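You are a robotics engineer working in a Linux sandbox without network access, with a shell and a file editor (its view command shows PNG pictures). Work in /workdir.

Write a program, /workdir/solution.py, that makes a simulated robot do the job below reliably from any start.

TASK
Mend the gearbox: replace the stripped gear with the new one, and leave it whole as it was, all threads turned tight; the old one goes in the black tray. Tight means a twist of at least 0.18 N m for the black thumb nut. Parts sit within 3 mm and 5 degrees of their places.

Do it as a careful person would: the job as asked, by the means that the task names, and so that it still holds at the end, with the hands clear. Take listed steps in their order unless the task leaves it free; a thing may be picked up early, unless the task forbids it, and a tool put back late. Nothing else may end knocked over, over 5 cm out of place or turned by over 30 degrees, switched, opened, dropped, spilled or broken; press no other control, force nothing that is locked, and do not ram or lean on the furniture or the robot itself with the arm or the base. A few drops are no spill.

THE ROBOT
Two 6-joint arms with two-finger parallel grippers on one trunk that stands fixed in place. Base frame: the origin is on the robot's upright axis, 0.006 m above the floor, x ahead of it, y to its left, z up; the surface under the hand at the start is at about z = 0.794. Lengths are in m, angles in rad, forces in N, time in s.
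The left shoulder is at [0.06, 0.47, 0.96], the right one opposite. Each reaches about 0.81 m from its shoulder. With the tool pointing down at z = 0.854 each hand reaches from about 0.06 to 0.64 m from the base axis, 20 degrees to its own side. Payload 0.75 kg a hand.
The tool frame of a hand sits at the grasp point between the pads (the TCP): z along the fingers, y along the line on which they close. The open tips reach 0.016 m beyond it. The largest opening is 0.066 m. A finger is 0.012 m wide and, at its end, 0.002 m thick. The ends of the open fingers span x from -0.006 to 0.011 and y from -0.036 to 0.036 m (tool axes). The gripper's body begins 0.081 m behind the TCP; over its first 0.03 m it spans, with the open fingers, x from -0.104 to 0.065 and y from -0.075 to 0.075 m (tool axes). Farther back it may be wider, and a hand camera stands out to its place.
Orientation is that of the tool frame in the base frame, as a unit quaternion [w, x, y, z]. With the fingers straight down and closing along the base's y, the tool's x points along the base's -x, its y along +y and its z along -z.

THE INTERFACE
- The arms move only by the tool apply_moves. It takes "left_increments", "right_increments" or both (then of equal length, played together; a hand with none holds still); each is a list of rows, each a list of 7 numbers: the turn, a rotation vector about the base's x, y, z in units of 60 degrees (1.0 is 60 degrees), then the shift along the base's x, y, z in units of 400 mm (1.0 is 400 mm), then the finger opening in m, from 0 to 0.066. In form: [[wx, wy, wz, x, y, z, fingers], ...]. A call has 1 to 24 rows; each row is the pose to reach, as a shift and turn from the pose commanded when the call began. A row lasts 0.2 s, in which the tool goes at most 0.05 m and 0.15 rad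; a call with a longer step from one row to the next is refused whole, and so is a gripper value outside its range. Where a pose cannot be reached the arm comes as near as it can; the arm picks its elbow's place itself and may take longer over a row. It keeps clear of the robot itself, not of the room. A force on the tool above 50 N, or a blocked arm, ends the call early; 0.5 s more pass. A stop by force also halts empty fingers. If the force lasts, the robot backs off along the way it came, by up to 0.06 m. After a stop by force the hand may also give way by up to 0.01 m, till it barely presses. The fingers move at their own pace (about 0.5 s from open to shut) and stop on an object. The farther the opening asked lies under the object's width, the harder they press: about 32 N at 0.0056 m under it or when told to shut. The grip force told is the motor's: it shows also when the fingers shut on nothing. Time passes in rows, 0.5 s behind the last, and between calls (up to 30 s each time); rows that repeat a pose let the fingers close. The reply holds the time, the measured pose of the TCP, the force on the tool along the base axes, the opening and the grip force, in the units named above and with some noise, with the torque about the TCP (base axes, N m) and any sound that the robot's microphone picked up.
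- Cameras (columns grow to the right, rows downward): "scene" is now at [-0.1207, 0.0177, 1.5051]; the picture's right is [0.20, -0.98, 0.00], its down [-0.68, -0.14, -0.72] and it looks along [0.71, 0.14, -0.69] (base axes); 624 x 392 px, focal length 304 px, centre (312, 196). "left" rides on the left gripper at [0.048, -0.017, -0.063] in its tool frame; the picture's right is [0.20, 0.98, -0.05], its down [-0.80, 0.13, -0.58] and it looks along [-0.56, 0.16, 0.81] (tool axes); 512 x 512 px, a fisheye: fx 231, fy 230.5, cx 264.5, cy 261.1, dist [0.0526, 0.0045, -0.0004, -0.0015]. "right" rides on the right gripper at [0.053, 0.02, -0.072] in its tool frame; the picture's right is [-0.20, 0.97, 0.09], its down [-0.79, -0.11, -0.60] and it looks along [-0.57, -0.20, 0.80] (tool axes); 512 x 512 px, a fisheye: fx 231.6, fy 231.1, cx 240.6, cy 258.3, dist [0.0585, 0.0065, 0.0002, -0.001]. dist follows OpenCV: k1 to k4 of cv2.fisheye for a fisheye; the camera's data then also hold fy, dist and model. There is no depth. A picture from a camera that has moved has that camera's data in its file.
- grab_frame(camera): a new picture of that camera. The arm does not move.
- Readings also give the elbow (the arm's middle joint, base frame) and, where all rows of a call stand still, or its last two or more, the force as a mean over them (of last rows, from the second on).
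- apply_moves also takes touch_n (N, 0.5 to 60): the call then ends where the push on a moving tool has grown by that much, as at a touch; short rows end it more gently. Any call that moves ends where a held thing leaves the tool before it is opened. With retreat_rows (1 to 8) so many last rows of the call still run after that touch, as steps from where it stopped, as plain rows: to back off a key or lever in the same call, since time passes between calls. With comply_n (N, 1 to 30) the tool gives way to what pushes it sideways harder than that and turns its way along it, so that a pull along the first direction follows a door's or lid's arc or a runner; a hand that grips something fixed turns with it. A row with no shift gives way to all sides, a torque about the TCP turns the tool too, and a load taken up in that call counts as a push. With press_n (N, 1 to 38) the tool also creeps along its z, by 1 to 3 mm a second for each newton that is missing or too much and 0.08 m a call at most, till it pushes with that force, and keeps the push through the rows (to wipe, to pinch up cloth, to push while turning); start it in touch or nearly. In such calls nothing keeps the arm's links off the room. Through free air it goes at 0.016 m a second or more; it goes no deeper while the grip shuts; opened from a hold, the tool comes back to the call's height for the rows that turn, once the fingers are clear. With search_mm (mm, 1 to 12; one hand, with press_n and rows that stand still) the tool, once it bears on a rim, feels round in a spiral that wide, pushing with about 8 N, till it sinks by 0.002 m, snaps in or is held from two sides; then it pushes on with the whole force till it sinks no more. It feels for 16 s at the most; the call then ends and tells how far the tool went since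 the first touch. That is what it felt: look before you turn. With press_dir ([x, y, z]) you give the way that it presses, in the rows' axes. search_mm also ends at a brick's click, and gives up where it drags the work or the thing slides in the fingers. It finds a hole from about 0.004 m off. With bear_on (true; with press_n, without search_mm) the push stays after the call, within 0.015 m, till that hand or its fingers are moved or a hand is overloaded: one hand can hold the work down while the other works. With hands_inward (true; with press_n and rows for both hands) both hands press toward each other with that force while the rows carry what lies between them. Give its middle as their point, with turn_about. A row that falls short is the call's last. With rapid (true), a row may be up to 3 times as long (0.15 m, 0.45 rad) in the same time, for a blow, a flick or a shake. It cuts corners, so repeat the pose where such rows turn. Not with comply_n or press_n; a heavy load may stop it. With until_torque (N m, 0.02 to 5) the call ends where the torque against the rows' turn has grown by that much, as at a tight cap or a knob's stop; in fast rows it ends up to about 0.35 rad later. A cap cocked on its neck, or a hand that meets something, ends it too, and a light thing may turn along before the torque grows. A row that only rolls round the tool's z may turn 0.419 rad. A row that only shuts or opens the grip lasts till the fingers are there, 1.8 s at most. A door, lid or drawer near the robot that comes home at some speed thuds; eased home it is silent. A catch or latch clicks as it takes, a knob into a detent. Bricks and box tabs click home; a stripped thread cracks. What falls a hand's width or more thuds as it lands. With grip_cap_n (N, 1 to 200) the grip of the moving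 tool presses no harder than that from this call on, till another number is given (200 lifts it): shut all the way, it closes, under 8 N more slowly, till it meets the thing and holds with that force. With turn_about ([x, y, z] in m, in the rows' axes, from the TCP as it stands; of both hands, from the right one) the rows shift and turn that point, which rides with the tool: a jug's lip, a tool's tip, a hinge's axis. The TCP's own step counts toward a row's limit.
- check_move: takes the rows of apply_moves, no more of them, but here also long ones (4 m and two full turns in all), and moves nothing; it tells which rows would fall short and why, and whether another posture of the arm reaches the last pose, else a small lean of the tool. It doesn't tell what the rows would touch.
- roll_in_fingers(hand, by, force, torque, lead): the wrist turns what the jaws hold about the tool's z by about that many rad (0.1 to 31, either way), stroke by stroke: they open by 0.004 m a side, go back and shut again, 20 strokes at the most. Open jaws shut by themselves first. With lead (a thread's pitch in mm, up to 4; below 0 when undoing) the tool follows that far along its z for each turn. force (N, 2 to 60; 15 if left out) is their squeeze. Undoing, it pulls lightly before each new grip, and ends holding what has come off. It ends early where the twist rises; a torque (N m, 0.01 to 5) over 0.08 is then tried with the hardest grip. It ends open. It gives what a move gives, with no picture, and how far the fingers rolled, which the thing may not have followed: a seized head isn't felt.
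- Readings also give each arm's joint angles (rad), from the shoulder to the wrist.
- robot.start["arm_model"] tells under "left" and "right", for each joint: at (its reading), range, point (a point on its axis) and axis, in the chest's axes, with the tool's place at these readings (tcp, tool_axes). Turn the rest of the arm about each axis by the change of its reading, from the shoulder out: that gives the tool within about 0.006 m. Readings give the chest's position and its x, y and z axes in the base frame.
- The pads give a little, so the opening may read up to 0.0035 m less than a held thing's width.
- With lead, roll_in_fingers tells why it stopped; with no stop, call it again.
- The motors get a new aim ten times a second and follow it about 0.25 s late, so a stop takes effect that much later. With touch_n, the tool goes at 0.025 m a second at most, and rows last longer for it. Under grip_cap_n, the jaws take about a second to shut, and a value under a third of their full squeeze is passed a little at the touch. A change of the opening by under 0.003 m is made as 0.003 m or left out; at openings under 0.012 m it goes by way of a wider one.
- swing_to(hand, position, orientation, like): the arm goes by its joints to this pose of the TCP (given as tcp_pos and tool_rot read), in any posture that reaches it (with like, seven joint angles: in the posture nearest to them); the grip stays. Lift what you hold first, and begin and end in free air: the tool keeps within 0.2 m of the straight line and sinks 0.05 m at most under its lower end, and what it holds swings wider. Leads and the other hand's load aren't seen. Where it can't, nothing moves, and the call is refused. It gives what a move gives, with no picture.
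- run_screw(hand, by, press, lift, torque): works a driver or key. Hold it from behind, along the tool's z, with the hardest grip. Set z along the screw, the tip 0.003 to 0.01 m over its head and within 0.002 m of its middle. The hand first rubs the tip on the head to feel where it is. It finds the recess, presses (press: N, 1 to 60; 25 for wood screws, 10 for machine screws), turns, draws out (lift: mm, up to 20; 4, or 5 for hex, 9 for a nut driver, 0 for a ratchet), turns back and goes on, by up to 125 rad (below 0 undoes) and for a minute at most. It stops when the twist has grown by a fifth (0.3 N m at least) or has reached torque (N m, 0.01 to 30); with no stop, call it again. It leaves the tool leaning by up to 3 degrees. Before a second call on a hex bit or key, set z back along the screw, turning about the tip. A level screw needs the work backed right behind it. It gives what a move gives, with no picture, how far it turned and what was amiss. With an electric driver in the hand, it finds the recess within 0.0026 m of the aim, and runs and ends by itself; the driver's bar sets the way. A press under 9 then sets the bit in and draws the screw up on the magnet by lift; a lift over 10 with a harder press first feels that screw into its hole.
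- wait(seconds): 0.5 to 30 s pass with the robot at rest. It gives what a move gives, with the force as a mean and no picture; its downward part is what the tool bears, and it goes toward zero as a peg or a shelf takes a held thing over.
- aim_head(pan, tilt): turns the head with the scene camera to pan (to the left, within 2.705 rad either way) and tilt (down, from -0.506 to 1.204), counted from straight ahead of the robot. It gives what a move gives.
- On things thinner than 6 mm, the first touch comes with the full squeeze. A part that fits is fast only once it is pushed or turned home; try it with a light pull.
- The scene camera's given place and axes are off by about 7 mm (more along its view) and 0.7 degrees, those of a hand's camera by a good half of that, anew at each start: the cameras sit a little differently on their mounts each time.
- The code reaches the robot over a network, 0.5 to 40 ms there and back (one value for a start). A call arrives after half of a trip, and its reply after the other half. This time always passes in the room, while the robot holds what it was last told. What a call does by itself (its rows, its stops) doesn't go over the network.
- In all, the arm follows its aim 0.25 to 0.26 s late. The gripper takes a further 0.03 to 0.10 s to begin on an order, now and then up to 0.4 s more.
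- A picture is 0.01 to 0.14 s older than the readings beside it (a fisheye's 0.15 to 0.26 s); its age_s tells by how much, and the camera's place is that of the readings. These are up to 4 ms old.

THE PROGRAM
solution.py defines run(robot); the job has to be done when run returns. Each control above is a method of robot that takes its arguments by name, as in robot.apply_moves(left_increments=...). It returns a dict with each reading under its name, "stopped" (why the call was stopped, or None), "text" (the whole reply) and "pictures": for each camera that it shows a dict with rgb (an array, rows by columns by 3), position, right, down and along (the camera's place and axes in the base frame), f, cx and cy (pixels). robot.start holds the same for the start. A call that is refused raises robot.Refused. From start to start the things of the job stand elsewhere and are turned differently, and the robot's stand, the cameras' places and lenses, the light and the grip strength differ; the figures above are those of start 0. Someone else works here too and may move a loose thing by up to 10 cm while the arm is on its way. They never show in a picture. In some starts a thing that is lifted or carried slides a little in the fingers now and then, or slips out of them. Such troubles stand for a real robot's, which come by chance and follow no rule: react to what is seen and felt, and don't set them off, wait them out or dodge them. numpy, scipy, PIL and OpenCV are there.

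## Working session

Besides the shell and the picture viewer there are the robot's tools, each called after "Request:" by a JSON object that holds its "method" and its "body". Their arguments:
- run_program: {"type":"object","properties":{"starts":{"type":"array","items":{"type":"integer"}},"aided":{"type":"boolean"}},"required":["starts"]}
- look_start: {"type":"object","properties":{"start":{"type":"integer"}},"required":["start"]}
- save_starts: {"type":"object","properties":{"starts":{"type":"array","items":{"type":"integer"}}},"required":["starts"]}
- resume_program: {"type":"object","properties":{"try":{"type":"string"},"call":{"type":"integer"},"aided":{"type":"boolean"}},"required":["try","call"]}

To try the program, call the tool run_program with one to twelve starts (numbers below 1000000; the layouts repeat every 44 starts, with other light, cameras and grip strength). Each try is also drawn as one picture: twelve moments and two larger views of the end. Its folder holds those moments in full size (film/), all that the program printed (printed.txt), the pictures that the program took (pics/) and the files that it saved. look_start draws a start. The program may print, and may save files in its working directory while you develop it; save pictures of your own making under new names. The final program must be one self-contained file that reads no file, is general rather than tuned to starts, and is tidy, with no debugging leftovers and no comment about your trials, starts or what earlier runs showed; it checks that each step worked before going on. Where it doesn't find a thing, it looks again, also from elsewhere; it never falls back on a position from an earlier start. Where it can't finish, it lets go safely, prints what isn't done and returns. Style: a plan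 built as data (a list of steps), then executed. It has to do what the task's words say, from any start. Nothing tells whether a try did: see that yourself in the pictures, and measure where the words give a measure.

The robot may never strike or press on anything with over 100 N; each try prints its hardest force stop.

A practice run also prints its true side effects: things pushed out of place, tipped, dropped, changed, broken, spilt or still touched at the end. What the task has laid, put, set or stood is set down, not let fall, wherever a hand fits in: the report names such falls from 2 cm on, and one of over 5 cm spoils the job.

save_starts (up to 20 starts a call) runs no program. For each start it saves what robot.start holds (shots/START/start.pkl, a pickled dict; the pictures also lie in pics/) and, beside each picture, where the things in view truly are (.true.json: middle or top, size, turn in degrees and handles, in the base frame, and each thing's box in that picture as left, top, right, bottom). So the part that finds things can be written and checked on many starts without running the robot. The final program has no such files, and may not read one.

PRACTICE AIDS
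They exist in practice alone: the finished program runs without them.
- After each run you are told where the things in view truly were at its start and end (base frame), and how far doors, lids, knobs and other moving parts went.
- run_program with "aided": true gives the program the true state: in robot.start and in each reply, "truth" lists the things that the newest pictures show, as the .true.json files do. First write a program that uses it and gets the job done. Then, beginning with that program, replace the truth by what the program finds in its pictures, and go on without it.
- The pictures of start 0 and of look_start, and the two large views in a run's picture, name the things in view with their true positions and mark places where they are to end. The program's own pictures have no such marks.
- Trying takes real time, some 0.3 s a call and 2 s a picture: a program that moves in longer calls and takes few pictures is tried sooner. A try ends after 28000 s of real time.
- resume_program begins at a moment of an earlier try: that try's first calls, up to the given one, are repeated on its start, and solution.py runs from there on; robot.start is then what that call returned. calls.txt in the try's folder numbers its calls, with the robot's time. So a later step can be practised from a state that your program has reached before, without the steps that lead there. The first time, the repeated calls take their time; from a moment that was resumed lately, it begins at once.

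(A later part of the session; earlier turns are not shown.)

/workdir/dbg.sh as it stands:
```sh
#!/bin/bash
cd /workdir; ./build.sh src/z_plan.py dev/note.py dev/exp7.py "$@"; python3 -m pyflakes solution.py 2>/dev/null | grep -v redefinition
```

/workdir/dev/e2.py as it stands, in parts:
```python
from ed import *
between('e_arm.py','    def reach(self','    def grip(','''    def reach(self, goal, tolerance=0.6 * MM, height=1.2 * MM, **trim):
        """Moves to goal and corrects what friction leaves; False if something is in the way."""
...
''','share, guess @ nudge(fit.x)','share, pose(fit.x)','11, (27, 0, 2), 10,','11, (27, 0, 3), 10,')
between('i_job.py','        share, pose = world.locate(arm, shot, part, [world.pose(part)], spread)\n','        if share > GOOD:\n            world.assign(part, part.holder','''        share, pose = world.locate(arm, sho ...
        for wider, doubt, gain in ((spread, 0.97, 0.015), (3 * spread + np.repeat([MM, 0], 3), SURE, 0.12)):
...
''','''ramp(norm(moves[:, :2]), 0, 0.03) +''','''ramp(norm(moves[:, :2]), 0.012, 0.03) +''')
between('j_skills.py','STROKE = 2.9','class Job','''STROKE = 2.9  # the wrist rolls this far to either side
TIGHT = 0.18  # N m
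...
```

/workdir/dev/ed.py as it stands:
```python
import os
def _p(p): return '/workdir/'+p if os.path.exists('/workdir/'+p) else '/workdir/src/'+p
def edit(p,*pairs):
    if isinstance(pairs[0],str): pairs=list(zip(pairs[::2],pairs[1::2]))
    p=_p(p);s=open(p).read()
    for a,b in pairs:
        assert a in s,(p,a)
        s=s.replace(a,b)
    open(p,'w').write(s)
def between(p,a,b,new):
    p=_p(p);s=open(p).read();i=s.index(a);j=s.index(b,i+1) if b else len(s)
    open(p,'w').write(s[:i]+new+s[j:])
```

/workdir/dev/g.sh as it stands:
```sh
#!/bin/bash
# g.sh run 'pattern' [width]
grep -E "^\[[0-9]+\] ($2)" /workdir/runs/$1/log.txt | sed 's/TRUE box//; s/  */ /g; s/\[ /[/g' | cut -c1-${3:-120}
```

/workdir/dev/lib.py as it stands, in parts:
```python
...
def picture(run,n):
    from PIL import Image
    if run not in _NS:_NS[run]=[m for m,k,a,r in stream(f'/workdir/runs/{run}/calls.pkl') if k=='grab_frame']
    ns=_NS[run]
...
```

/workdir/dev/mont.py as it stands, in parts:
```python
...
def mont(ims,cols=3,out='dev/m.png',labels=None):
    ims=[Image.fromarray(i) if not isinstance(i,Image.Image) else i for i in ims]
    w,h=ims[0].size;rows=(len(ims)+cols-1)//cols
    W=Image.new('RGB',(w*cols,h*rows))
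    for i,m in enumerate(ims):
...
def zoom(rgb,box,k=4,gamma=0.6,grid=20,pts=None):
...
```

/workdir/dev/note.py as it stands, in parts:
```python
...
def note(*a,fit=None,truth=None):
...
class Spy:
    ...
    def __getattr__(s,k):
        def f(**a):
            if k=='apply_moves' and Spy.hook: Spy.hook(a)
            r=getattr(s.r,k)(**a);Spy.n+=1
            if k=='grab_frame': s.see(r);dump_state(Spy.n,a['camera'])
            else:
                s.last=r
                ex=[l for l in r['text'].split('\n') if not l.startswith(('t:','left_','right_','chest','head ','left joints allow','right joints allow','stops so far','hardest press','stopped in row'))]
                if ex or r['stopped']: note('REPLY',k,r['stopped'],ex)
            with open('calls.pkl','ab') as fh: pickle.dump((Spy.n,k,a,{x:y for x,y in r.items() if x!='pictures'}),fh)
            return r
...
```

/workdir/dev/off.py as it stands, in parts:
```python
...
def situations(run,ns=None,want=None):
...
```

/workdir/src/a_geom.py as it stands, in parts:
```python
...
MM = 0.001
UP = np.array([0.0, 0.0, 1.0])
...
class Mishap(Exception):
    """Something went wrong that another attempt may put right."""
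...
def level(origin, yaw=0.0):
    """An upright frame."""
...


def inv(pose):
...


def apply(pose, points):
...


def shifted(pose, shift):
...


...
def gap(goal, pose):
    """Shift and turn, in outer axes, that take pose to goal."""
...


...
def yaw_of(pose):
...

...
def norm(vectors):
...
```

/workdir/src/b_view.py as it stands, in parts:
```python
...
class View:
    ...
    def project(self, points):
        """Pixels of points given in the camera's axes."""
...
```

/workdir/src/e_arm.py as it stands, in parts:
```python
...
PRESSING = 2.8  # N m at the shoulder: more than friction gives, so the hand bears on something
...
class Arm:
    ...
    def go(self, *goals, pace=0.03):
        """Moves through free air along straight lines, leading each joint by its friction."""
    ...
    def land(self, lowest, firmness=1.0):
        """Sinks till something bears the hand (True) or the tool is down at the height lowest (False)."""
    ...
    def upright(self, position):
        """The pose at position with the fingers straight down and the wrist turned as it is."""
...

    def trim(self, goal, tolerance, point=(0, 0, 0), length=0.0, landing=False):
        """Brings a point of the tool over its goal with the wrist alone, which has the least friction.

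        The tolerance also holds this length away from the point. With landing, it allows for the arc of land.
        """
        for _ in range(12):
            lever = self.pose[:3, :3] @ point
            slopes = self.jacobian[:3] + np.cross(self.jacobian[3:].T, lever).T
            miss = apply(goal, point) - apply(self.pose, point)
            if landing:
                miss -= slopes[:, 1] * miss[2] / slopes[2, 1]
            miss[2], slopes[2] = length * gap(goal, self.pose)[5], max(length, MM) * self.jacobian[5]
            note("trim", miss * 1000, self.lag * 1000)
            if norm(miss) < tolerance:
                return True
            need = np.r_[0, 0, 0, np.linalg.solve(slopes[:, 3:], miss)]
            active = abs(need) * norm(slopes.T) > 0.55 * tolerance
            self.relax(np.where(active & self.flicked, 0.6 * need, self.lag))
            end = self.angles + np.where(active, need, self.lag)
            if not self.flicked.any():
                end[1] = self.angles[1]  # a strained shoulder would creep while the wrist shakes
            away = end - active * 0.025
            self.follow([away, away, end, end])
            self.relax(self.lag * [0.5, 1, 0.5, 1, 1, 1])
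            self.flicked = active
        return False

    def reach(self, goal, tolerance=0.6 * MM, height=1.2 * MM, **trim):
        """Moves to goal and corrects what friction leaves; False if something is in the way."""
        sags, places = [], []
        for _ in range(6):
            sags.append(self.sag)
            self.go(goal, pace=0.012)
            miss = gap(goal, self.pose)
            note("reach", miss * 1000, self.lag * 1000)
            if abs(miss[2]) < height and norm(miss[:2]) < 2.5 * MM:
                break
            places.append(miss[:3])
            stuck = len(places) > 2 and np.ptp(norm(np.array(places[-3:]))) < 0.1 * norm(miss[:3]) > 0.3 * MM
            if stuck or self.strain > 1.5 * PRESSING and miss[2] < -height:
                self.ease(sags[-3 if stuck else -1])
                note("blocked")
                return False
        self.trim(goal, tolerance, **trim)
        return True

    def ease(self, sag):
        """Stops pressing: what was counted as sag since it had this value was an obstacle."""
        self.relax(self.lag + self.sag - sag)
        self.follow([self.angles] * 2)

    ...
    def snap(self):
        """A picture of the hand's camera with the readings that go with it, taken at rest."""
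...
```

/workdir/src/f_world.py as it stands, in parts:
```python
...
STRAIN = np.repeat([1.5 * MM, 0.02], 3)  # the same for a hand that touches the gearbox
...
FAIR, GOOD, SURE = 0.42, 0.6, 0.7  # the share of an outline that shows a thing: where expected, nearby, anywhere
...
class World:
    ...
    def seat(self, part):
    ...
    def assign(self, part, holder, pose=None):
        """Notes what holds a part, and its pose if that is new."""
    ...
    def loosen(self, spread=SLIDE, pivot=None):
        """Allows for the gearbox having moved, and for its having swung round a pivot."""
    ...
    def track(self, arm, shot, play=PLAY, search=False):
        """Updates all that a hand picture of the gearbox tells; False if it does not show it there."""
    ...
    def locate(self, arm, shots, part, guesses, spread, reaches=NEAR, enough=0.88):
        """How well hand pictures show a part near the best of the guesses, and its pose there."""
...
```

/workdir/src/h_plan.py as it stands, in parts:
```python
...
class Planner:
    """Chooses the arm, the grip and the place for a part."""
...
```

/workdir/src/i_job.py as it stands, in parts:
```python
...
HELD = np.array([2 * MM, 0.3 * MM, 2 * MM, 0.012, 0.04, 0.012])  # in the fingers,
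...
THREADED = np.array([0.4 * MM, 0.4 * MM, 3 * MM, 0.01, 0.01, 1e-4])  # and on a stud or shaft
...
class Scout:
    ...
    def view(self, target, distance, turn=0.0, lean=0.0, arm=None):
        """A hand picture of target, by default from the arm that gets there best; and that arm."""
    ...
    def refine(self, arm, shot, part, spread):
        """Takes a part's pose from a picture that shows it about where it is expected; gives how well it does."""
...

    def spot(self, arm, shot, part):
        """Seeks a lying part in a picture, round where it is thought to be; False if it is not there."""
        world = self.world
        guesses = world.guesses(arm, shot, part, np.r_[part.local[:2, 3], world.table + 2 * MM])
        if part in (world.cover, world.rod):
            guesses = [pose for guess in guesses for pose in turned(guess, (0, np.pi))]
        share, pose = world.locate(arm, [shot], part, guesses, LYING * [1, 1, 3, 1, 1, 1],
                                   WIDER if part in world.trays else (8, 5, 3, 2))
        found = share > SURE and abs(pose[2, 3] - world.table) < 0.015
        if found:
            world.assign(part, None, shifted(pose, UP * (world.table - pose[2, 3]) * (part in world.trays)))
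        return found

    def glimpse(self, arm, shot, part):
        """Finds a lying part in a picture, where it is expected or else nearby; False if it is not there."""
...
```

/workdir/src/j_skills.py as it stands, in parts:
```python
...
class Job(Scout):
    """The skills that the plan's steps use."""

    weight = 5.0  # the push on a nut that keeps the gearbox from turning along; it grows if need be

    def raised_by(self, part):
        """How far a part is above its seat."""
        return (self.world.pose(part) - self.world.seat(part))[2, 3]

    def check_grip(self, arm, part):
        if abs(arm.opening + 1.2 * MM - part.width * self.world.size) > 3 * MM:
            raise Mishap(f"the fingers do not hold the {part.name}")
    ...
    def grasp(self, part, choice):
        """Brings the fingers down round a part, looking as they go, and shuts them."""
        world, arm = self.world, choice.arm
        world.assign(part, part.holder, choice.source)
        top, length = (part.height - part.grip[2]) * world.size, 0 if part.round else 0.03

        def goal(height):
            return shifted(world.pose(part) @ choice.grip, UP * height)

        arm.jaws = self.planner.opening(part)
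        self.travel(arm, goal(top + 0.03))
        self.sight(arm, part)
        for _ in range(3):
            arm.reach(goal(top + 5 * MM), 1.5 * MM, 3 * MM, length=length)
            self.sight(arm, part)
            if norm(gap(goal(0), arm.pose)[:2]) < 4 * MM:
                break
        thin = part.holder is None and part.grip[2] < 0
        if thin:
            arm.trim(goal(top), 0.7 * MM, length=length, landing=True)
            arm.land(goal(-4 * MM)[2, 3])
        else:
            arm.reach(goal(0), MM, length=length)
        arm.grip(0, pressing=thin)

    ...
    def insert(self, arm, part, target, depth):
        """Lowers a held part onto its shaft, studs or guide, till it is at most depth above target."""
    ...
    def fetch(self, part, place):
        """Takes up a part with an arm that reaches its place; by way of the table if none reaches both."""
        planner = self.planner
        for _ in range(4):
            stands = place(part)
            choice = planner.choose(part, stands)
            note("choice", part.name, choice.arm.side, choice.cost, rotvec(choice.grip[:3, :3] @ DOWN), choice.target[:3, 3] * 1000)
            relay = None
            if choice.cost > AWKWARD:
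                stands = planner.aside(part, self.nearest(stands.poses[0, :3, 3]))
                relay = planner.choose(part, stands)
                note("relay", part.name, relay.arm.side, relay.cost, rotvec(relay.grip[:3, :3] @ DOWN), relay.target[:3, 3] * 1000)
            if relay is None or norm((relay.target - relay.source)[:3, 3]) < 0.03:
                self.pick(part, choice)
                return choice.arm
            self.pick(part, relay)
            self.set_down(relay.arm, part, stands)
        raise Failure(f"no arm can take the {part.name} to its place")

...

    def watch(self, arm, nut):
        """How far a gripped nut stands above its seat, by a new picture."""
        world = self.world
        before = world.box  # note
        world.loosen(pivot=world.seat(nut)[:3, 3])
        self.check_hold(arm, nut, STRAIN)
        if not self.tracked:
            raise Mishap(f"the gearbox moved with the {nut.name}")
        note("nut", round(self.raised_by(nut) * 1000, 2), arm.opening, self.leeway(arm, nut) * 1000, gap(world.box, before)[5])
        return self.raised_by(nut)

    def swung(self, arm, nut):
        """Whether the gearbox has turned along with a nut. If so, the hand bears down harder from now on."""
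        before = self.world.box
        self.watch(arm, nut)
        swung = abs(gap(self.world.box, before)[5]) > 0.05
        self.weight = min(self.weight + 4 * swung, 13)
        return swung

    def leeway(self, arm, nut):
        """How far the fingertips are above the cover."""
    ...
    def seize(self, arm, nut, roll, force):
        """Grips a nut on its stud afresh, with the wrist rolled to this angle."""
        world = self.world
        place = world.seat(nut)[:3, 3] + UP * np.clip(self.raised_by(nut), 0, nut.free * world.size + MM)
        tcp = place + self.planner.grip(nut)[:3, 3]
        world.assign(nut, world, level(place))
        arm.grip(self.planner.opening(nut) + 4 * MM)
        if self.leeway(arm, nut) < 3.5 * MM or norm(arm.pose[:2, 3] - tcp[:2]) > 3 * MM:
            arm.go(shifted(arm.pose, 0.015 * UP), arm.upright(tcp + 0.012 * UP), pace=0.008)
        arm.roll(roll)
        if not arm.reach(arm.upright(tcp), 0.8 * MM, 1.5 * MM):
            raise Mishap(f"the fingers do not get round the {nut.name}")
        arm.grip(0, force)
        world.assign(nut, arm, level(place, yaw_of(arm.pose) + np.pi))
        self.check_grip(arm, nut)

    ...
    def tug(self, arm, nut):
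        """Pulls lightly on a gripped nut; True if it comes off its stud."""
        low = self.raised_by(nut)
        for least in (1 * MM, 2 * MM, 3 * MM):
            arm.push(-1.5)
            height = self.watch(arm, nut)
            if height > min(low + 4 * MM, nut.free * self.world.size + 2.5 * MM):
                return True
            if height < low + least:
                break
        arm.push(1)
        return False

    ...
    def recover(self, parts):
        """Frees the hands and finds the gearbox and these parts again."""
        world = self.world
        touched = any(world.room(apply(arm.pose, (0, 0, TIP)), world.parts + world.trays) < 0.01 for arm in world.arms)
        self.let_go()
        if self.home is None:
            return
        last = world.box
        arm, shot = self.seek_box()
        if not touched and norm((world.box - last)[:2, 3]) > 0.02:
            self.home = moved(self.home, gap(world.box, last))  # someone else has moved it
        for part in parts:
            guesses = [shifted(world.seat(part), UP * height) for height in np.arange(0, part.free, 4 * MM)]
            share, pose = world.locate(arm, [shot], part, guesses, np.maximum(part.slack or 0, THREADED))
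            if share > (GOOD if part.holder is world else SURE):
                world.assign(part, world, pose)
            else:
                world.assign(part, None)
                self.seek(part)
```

View /workdir/dev/m.png

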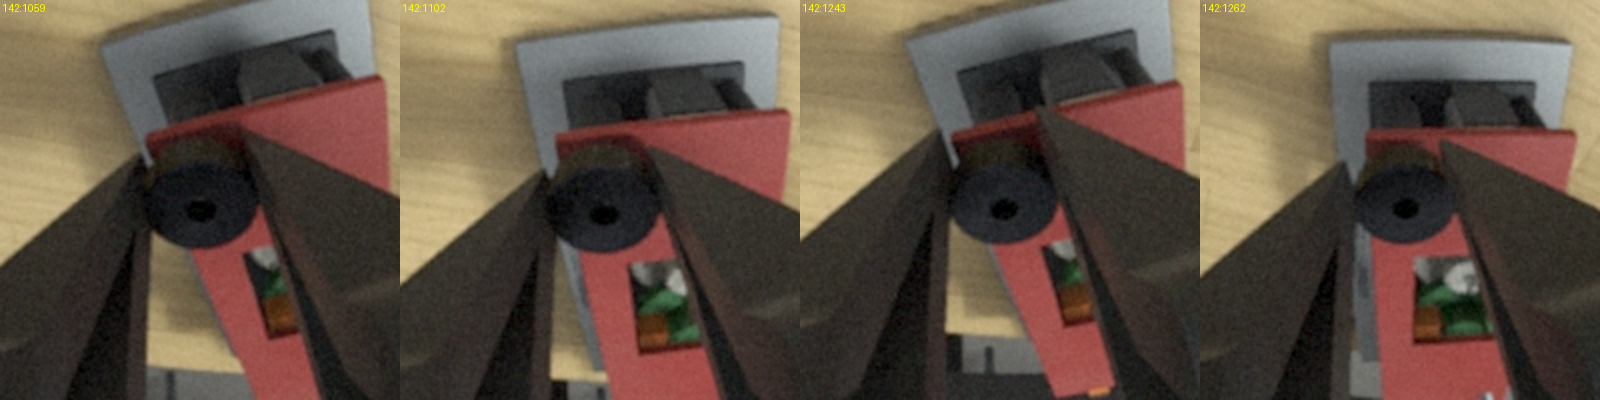

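```bash
cd /workdir && cat > /tmp/e.py <<'E'
import sys;sys.path.insert(0,'/workdir/dev')
from ed import *
edit('e_arm.py','''    def trim(self, goal, tolerance, point=(0, 0, 0), length=0.0, landing=False):
        """Brings a point of the tool over its goal with the wrist alone, which has the least friction.

        The tolerance also holds this length away from the point. With landing, it allows for the arc of land.
        """
        for _ in range(12):
''','''    def trim(self, goal, tolerance, point=(0, 0, 0), length=0.0, height=None):
        """Brings a point of the tool over its goal with the wrist alone, which has the least friction.

        The tolerance also holds this length away from the point. With a height, it gives up once the hand
        is that far above or below the goal; without, it allows for the arc on which the hand will land.
        """
        for tolerance in tolerance * np.linspace(0.95, 1.7, 12):
''','''            if landing:
                miss -= slopes[:, 1] * miss[2] / slopes[2, 1]
''','''            if height is None:
                miss -= slopes[:, 1] * miss[2] / slopes[2, 1]
            elif abs(miss[2]) > height:
                break
''')
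between('e_arm.py','        sags, places = [], []','    def ease(','''        sags, places = [], []
        for ease in np.linspace(1, 2, 8):
            sags.append(self.sag)
            self.go(goal, pace=0.012)
            miss = gap(goal, self.pose)
            note("reach", miss * 1000, self.lag * 1000)
            if abs(miss[2]) < height * ease and norm(miss[:2]) < 2.5 * MM * ease:
                if self.trim(goal, tolerance * ease, height=height * ease + MM, **trim):
                    break
                continue
            places.append(miss[:3])
            stuck = len(places) > 2 and np.ptp(norm(np.array(places[-3:]))) < 0.1 * norm(miss[:3]) > 0.3 * MM
            if stuck or self.strain > 1.5 * PRESSING and miss[2] < -height:
                self.ease(sags[-3 if stuck else -1])
                note("blocked")
                return False
        return True

''')
edit('e_arm.py','for ease in np','for lax in np','height * ease','height * lax','MM * ease','MM * lax','tolerance * ease','tolerance * lax')
edit('j_skills.py',', landing=True)',')','weight = 5.0','weight = 4.0','min(self.weight + 4 * swung, 13)','min(self.weight + 1.5 * swung, 7)',
'arm.upright(tcp), 0.8 * MM, 1.5 * MM)','arm.upright(tcp), MM)')
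between('j_skills.py','    def watch(self','    def swung(','''    def watch(self, arm, nut, threaded=True):
        """How far a gripped nut stands above its seat, by a new picture."""
        world = self.world
        before = world.box  # note
        self.check_grip(arm, nut)
        world.loosen(pivot=world.seat(nut)[:3, 3])
        shot = arm.snap()
        if not world.track(arm, shot, STRAIN):
            raise Mishap(f"the gearbox moved with the {nut.name}")
        share, pose = self.on_seat(arm, shot, nut) if threaded else (0, None)
        if share > FAIR:
            world.assign(nut, arm, level(pose[:3, 3], yaw_of(arm.pose) + np.pi))
        elif self.refine(arm, shot, nut, HELD) < FAIR:
            raise Mishap(f"the {nut.name} has shifted in the fingers")
        note("nut", round(self.raised_by(nut) * 1000, 2), share, nut.local[:3, 3] * 1000, self.leeway(arm, nut) * 1000, gap(world.box, before)[5])
        return self.raised_by(nut)

''')
edit('j_skills.py','height = self.watch(arm, nut)\n','height = self.watch(arm, nut, False)\n',
'''            guesses = [shifted(world.seat(part), UP * height) for height in np.arange(0, part.free, 4 * MM)]
            share, pose = world.locate(arm, [shot], part, guesses, np.maximum(part.slack or 0, THREADED))
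''','''            share, pose = self.on_seat(arm, shot, part)
''','''            if relay is None or norm(''','''            if relay is None or relay.cost > choice.cost - 4 or norm(''')
edit('i_job.py','''    def spot(self, arm, shot, part):''','''    def on_seat(self, arm, shot, part):
        """How well a picture shows a part anywhere along its shaft, stud or guide, and its pose there."""
        guesses = [shifted(self.world.seat(part), UP * height) for height in np.arange(0, part.free + MM, 3.5 * MM)]
        return self.world.locate(arm, [shot], part, guesses, np.maximum(part.slack or 0, THREADED), enough=1.1)

    def spot(self, arm, shot, part):''')
E
python /tmp/e.py && ./dbg.sh; echo "025_start142 12" > dev/resume.txt; grep -n "trim(" src/*.py
```

```text
src/e_arm.py:209:    def trim(self, goal, tolerance, point=(0, 0, 0), length=0.0, height=None):
src/e_arm.py:248:                if self.trim(goal, tolerance * lax, height=height * lax + MM, **trim):
src/j_skills.py:65:            arm.trim(goal(top), 0.7 * MM, length=length)
src/j_skills.py:137:            arm.trim(goal(0.55 * mouth if part is world.rod else mouth), 0.6 * MM, part.local[:3, 3], length)
```

Request:
{"method": "resume_program", "body": {"try": "025_start142", "call": 763}}

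```text
start 142: the program ran to its end; ended at 1555 s after 578 calls; force stops 0; side effects: none; picture: runs/028_start142/film.png
truly, at the start (base frame, m): gearbox middle [0.431, -0.034, 0.825], turned -148.0 degrees; blue gear middle [0.464, -0.021, 0.819], turned -148.0 degrees; new gear middle [0.456, 0.2, 0.81], turned 109.0 degrees; green gear middle [0.42, -0.048, 0.832], turned -148.0 degrees; orange pusher rod middle [0.383, -0.054, 0.835], turned -148.0 degrees; red gearbox cover middle [0.431, -0.034, 0.843], turned -148.0 degrees; black thumb nut middle [0.472, 0.012, 0.853], turned 18.0 degrees; black thumb nut middle [0.393, -0.079, 0.853], turned 20.0 degrees; stripped gear middle [0.442, -0.034, 0.825], turned -148.0 degrees; black tray top [0.419, -0.279, 0.801], turned -110.0 degrees; black tray middle [0.419, -0.279, 0.809], turned -110.0 degrees; white spares tray middle [0.46, 0.181, 0.803], turned -111.0 degrees; dart magazine middle [0.671, -0.217, 0.812], turned -101.0 degrees; gearbox leaflet middle [0.464, 0.473, 0.93], turned -98.0 degrees; upper feed lip middle [0.734, -0.229, 0.82], turned to -0.0 degrees (shut 0.0, open 10.0); left flywheel middle [0.63, -0.468, 0.846], turned to 0.0 degrees (shut 0.0, open 360.0)
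truly, at the end (base frame, m): gearbox middle [0.417, -0.05, 0.825], turned -150.0 degrees; blue gear middle [0.45, -0.037, 0.819], turned -150.0 degrees; new gear middle [0.428, -0.051, 0.825], turned -84.0 degrees; green gear middle [0.405, -0.063, 0.832], turned -160.0 degrees; orange pusher rod middle [0.367, -0.069, 0.835], turned -149.0 degrees; red gearbox cover middle [0.417, -0.05, 0.843], turned -149.0 degrees; black thumb nut middle [0.459, -0.005, 0.852], turned 126.0 degrees; black thumb nut middle [0.378, -0.093, 0.852], turned -142.0 degrees; stripped gear middle [0.414, -0.282, 0.81], turned -147.0 degrees; black tray top [0.42, -0.279, 0.801], turned -110.0 degrees; gearbox leaflet middle [0.464, 0.473, 0.93], turned -98.0 degrees
truly, parts that move: upper feed lip turns from 0 (shut) to 10 (open) degrees: -0 at the start, -0 to -0 on the way, -0 at the end; left flywheel turns from 0 (shut) to 360 (open) degrees: 0 at the start, 0 to 0 on the way, 0 at the end; charge current dial turns from 0 (shut) to 250 (open) degrees: 3.1 at the start, 3.1 to 3.1 on the way, 3.1 at the end; magazine follower slides from 0 (shut) to 66 (open) mm: -0 at the start, -0 to -0 on the way, -0 at the end; charger start button slides from 0 (shut) to 2 (open) mm: -0 at the start, -0 to -0 on the way, -0 at the end
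screw on the first nut: the fingers do not hold the first nut
DONE
```

```bash
cd /workdir/dev; ./g.sh 028_start142 'MISHAP|twist|nut|drag |dragged|blocked|letgo|seated' 130| head -60; echo "025_start148 12" > resume.txt
```

```text
[824] nut 3.45 0.8 [0.6 0.2 19. ] 6.43 -0.0073
[836] nut 2.68 0.93 [1. -0.2 23.1] 9.72 0.0097
[849] nut 1.6 0.86 [-0.2 -0.3 22.2] 7.78 -0.0006
[886] nut 1.65 0.88 [0. -0. 19.8] 5.46 -0.0045
[892] MISHAP the fingers do not hold the first nut
[894] letgo first nut 0.0 True [428.9 -74. 848.4]
[902] drag right 0.35 [0. 0. 3.1] [-13.4 -26.1 0. 0. 0. -255.7]
[926] dragged [0.1 1. 0.1 0. 0. -18.8]
[967] nut 0.6 0.88 [0.3 -0.1 20.1] 4.72 -0.0206
[1001] nut -0.38 0.93 [0. -0.1 21.8] 5.38 -0.0057
[1007] nut -0.78 0.85 [0.1 -0.1 21.4] 4.62 -0.0398
[1012] nut -0.03 0.73 [0.1 -0.1 21. ] 4.97 -0.0959
[1012] twist 5.5 0.17 0.24 0.24 0.24 0.25 0.25 0.0219
[1016] nut 0.01 0.73 [-0. -0.2 21.1] 5.13 -0.002
[1024] nut -0.11 0.71 [-0.4 -0.2 21.2] 5.05 -0.0
[1030] nut -0.06 0.79 [-0.5 -0.2 20.7] 4.69 -0.0649
[1030] twist 7.0 0.13 0.26 0.27 0.0219
[1034] nut 0.06 0.76 [-0.4 -0.2 20.6] 4.68 -0.0018
[1046] nut -0.03 0.78 [-0.9 -0.1 22. ] 5.95 0.0012
[1052] nut -0.01 0.79 [-0.9 -0.1 21.6] 5.54 -0.0793
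[1052] twist 7 0.29 0.23 0.29 0.0219
[1056] nut -0.02 0.76 [-1. -0. 21.6] 5.54 -0.0047
[1063] nut -0.01 0.68 [-1. -0.1 19.7] 3.73 0.0012
[1069] nut 0.07 0.68 [-1.1 -0.1 19.5] 3.53 -0.0964
[1069] twist 7 0.29 0.31 0.29 0.0216
[1073] nut 0.03 0.66 [-1. -0.1 19.4] 3.44 -0.0036
[1078] seated first nut [0.2 -0.2 -0.2 0.7 3.7 -0. ]
[1128] nut 2.93 1.0 [-0.3 0.1 21.2] 8.1 -0.0203
[1140] nut 2.35 1.0 [1.5 -0.1 21.3] 7.69 -0.0003
[1150] nut 1.5 1.0 [-0.2 -0.1 20.3] 5.78 -0.0026
[1188] nut 0.9 0.98 [0.1 -0.2 20.3] 5.16 0.0042
[1224] nut 0.16 0.98 [0.4 -0.2 20.8] 4.95 -0.0102
[1257] nut 0.26 0.93 [0.9 0. 19.1] 3.38 -0.0182
[1263] nut -0.0 0.82 [0.7 -0. 19.2] 3.2 -0.0054
[1268] nut -0.19 0.93 [0. -0.1 18.9] 2.68 -0.0376
[1273] nut -0.7 0.95 [-0.5 -0.1 19. ] 2.32 -0.0923
[1273] twist 7 0.24 0.35 0.29 0.34 0.24 0.35 0.34 0.29 0.34 0.0216
[1277] nut -0.63 0.93 [-0.4 -0. 18.9] 2.27 -0.0018
[1285] nut -0.43 0.78 [-0.1 -0.1 21.8] 5.35 0.0007
[1291] nut 0.12 0.97 [0.1 -0.1 21.2] 5.3 -0.0854
[1291] twist 7 0.28 0.3 0.28 0.0216
[1295] nut -0.23 1.0 [-0.1 -0.1 21.3] 5.04 -0.0087
[1300] seated second nut [0.3 -0.1 -0.3 -1.5 4.5 0. ]
[1301] drag right 1.23 [0.2 -0. 3.1] [31.6 57. 0. 0. 0. 689.3]
[1332] dragged [0.4 0.6 0. 0. 0. 15. ]
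```

```bash
cd /workdir/dev
for r in ../runs/02[0235]_start*; do r=$(basename $r); echo "$r: $(./g.sh $r 'MISHAP' 75 | sed 's/MISHAP//; s/stopped in row//; s/the //g' | head -4 | tr '\n' ';')"; done; export OMP_NUM_THREADS=1; python e_rum.py
```

```text
020_start12: [763]  fingers do not hold first nut;[897]  fingers do not hold second nut;
020_start35: [547]  rod does not sit well;[592]  rod does not sit well;[651]  rod is not to be seen in its seat;[683]  fingers do not hold rod;
022_start0: [369]  rod has shifted in fingers;[472]  new gear is not where it was;
022_start22: [630]  gearbox is not where it was;[676]  gearbox is not where it was;[725]  gearbox is not where it was;[779]  gearbox is not where it was;
022_start35: [568]  new gear does not go into its seat;[694]  new gear does not go into its seat;[826]  new gear does not go into its seat;
022_start4: [439]  new gear is not where it was;[458]  new gear is not where it was;[477]  new gear is not where it was;[492]  new gear is not where it was;
022_start6: [350]  fingers do not hold second nut;[389]  gearbox moved with cover;[514]  stripped gear has shifted in fingers;[566]  new gear is not where it was;
022_start7: [278]  gearbox moved with cover;
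023_start133: [327]   8 (right hand): held thing left tool; t;[515]  stripped gear is not where it was;[626]  green gear is not where it was;[757]   5 (right hand): held thing left tool; t;
023_start134: [438]  new gear is not where it was;
023_start135: [946]  second nut has shifted in fingers;[1149]  fingers do not hold second nut;
023_start136: [585]   11 (left hand): held thing left tool; t;[630]   4 (left hand): arm was blocked (forearm on ;[639]   4 (left hand): arm was blocked (forearm on ;[642]   5 (left hand): arm was blocked (forearm on ;
023_start137: 
023_start138: [389]  black tray is not where it was;[670]   5 (left hand): held thing left tool; th;[775]  gearbox moved with first nut;[1142]   2 (left hand): held thing left tool; t;
023_start140: 
023_start154: [574]  rod is not where it was;
025_start141: 
025_start142: [947]  gearbox moved with first nut;[983]  gearbox moved with first nut;[1016]  gearbox moved with first nut;[1050]  gearbox moved with first nut;
025_start143: 
025_start145: 
025_start146: 
025_start147: [650]  first nut is not where it was;[956]  fingers do not hold second nut;
025_start148: [1014]  gearbox moved with first nut;[1046]  gearbox moved with first nut;[1079]  gearbox moved with first nut;[1140]  gearbox moved with first nut;
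025_start149: [838]  second nut is not where it was;
402 first s1.00 tilt 3/0 e[ 1. -2. -4.] 5s | 405 first s1.00 tilt 1/0 e[-0. -1. -5.] 7s | 445 secon s1.00 tilt 3/0 e[ 1. -3. -4.] 5s | 448 secon s1.00 tilt 3/0 e[ 0. -1. -5.] 5s | 452 secon s1.00 tilt 3/0 e[ 0. -2. -3.] 5s | 457 secon s1.00 tilt 1/0 e[ 1. -2. -4.] 5s | 486 rod s0.89 tilt 47/0 e[ 3. -7. -1.] 4s | 523 rod s0.91 tilt 5/0 e[ 3. -3.  0.] 5s | 562 rod s0.88 tilt 45/19 e[-2. -8. 13.] 5s | 565 rod s0.86 tilt 31/19 e[ 3.  3. 12.] 5s | 568 rod s0.86 tilt 34/19 e[1. 6. 9.] 6s | 571 rod s0.90 tilt 15/19 e[  1.   7. -10.] 5s | 610 new g s1.10 tilt 1/0 e[ 2. -1. -3.] 8s | 649 new g s1.07 tilt 1/0 e[ 1. -1. -5.] 6s | 687 new g s1.09 tilt 127/135 e[ 6. -1. -6.] 10s | 690 new g s1.09 tilt 131/135 e[  1.   1. -10.] 7s | 694 new g s1.03 tilt 135/135 e[ 2. -2. -4.] 6s | 700 new g s0.85 tilt 134/135 e[  6.  -5. -12.] 10s | 771 green s0.88 tilt 1/0 e[-5. -3. -1.] 4s | 814 green s1.04 tilt 129/129 e[ 1.  0. -4.] 9s | 817 green s0.69 tilt 141/129 e[86. 26. 71.] 10s | 821 green s1.02 tilt 129/129 e[ 1.  1. -3.] 9s | 826 green s1.00 tilt 123/129 e[ 1. -0.  1.] 9s | 817 rod s0.94 tilt 39/89 e[-7.  2. -1.] 6s | 821 rod s0.83 tilt 36/89 e[-7.  2.  1.] 5s | 360 secon s0.70 tilt 81/0 e[ 40. -84.  69.] 9s | 593 cover s0.99 tilt 1 [0.31 0.07 0.84] 4s | 596 cover s0.99 tilt 1 [0.31 0.07 0.84] 4s
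```

View /workdir/dev/m.png

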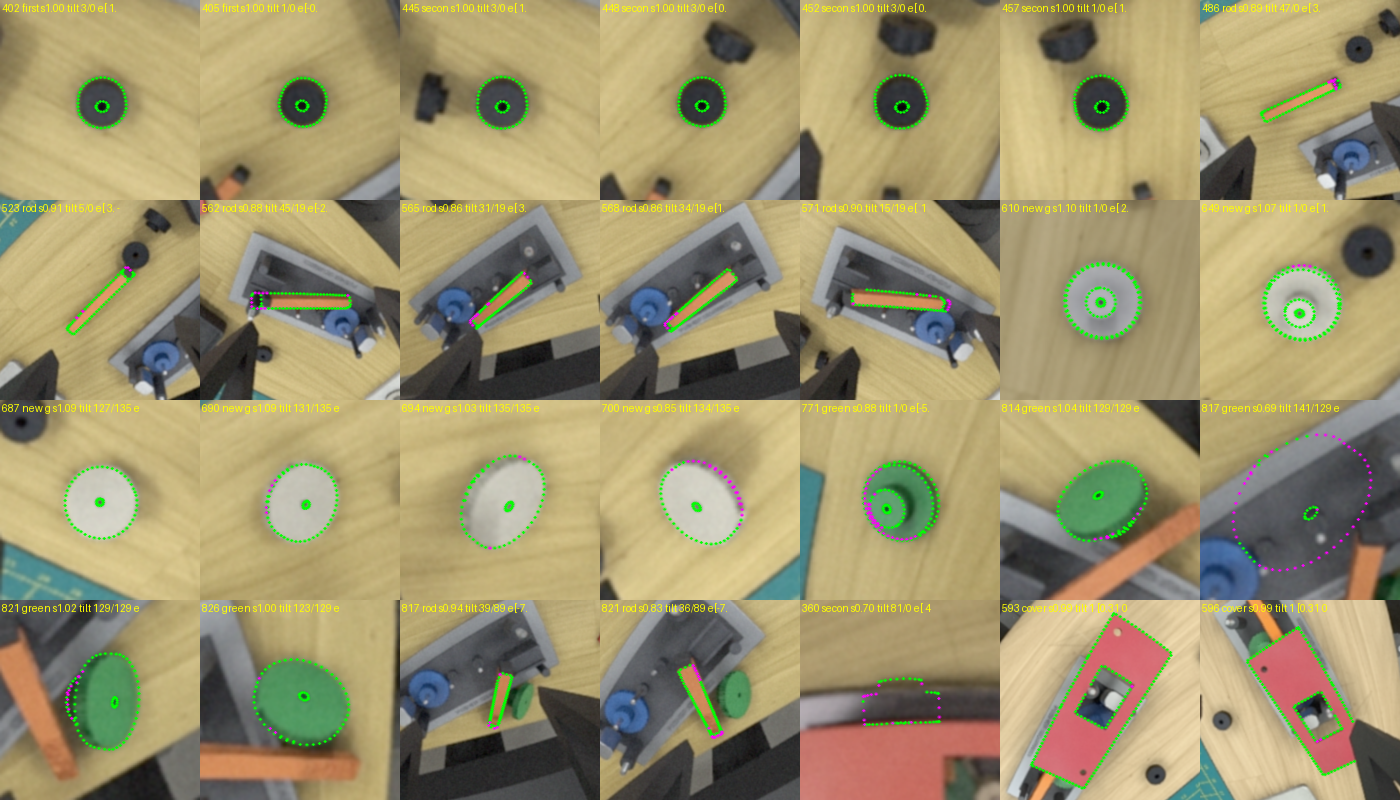

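```bash
cd /workdir/dev
cat > v_rod.py <<'E'
from off import *
ims=[];L=[]
for run in sys.argv[1:]:
    S=[]
    for n,job,arm,shot,T,st in situations(run,want=lambda j,a,s:'sight' in s and j.world.rod.holder is None and norm((a.pose-j.world.rod.local)[:3,3])<.075):
        w=job.world;job.glimpse(arm,shot,w.rod)
        c=shot.view.project(apply(inv(arm.pose@arm.mount)@w.rod.local,(-.02,0,.005))).astype(int).clip(70,440)
        S.append((n,zoom(shot.view.rgb,(c[0]-50,c[1]-70,c[0]+50,c[1]+70),2,.8)))
    ims+=[S[-1][1]];L+=[f'{run[-3:]}:{S[-1][0]}']
mont(ims,7,labels=L)
E
python v_rod.py 025_start{141,142,143,145,146,147,148,149} 023_start{133,135,137,138,140,154}
```

```text
(no output)
```

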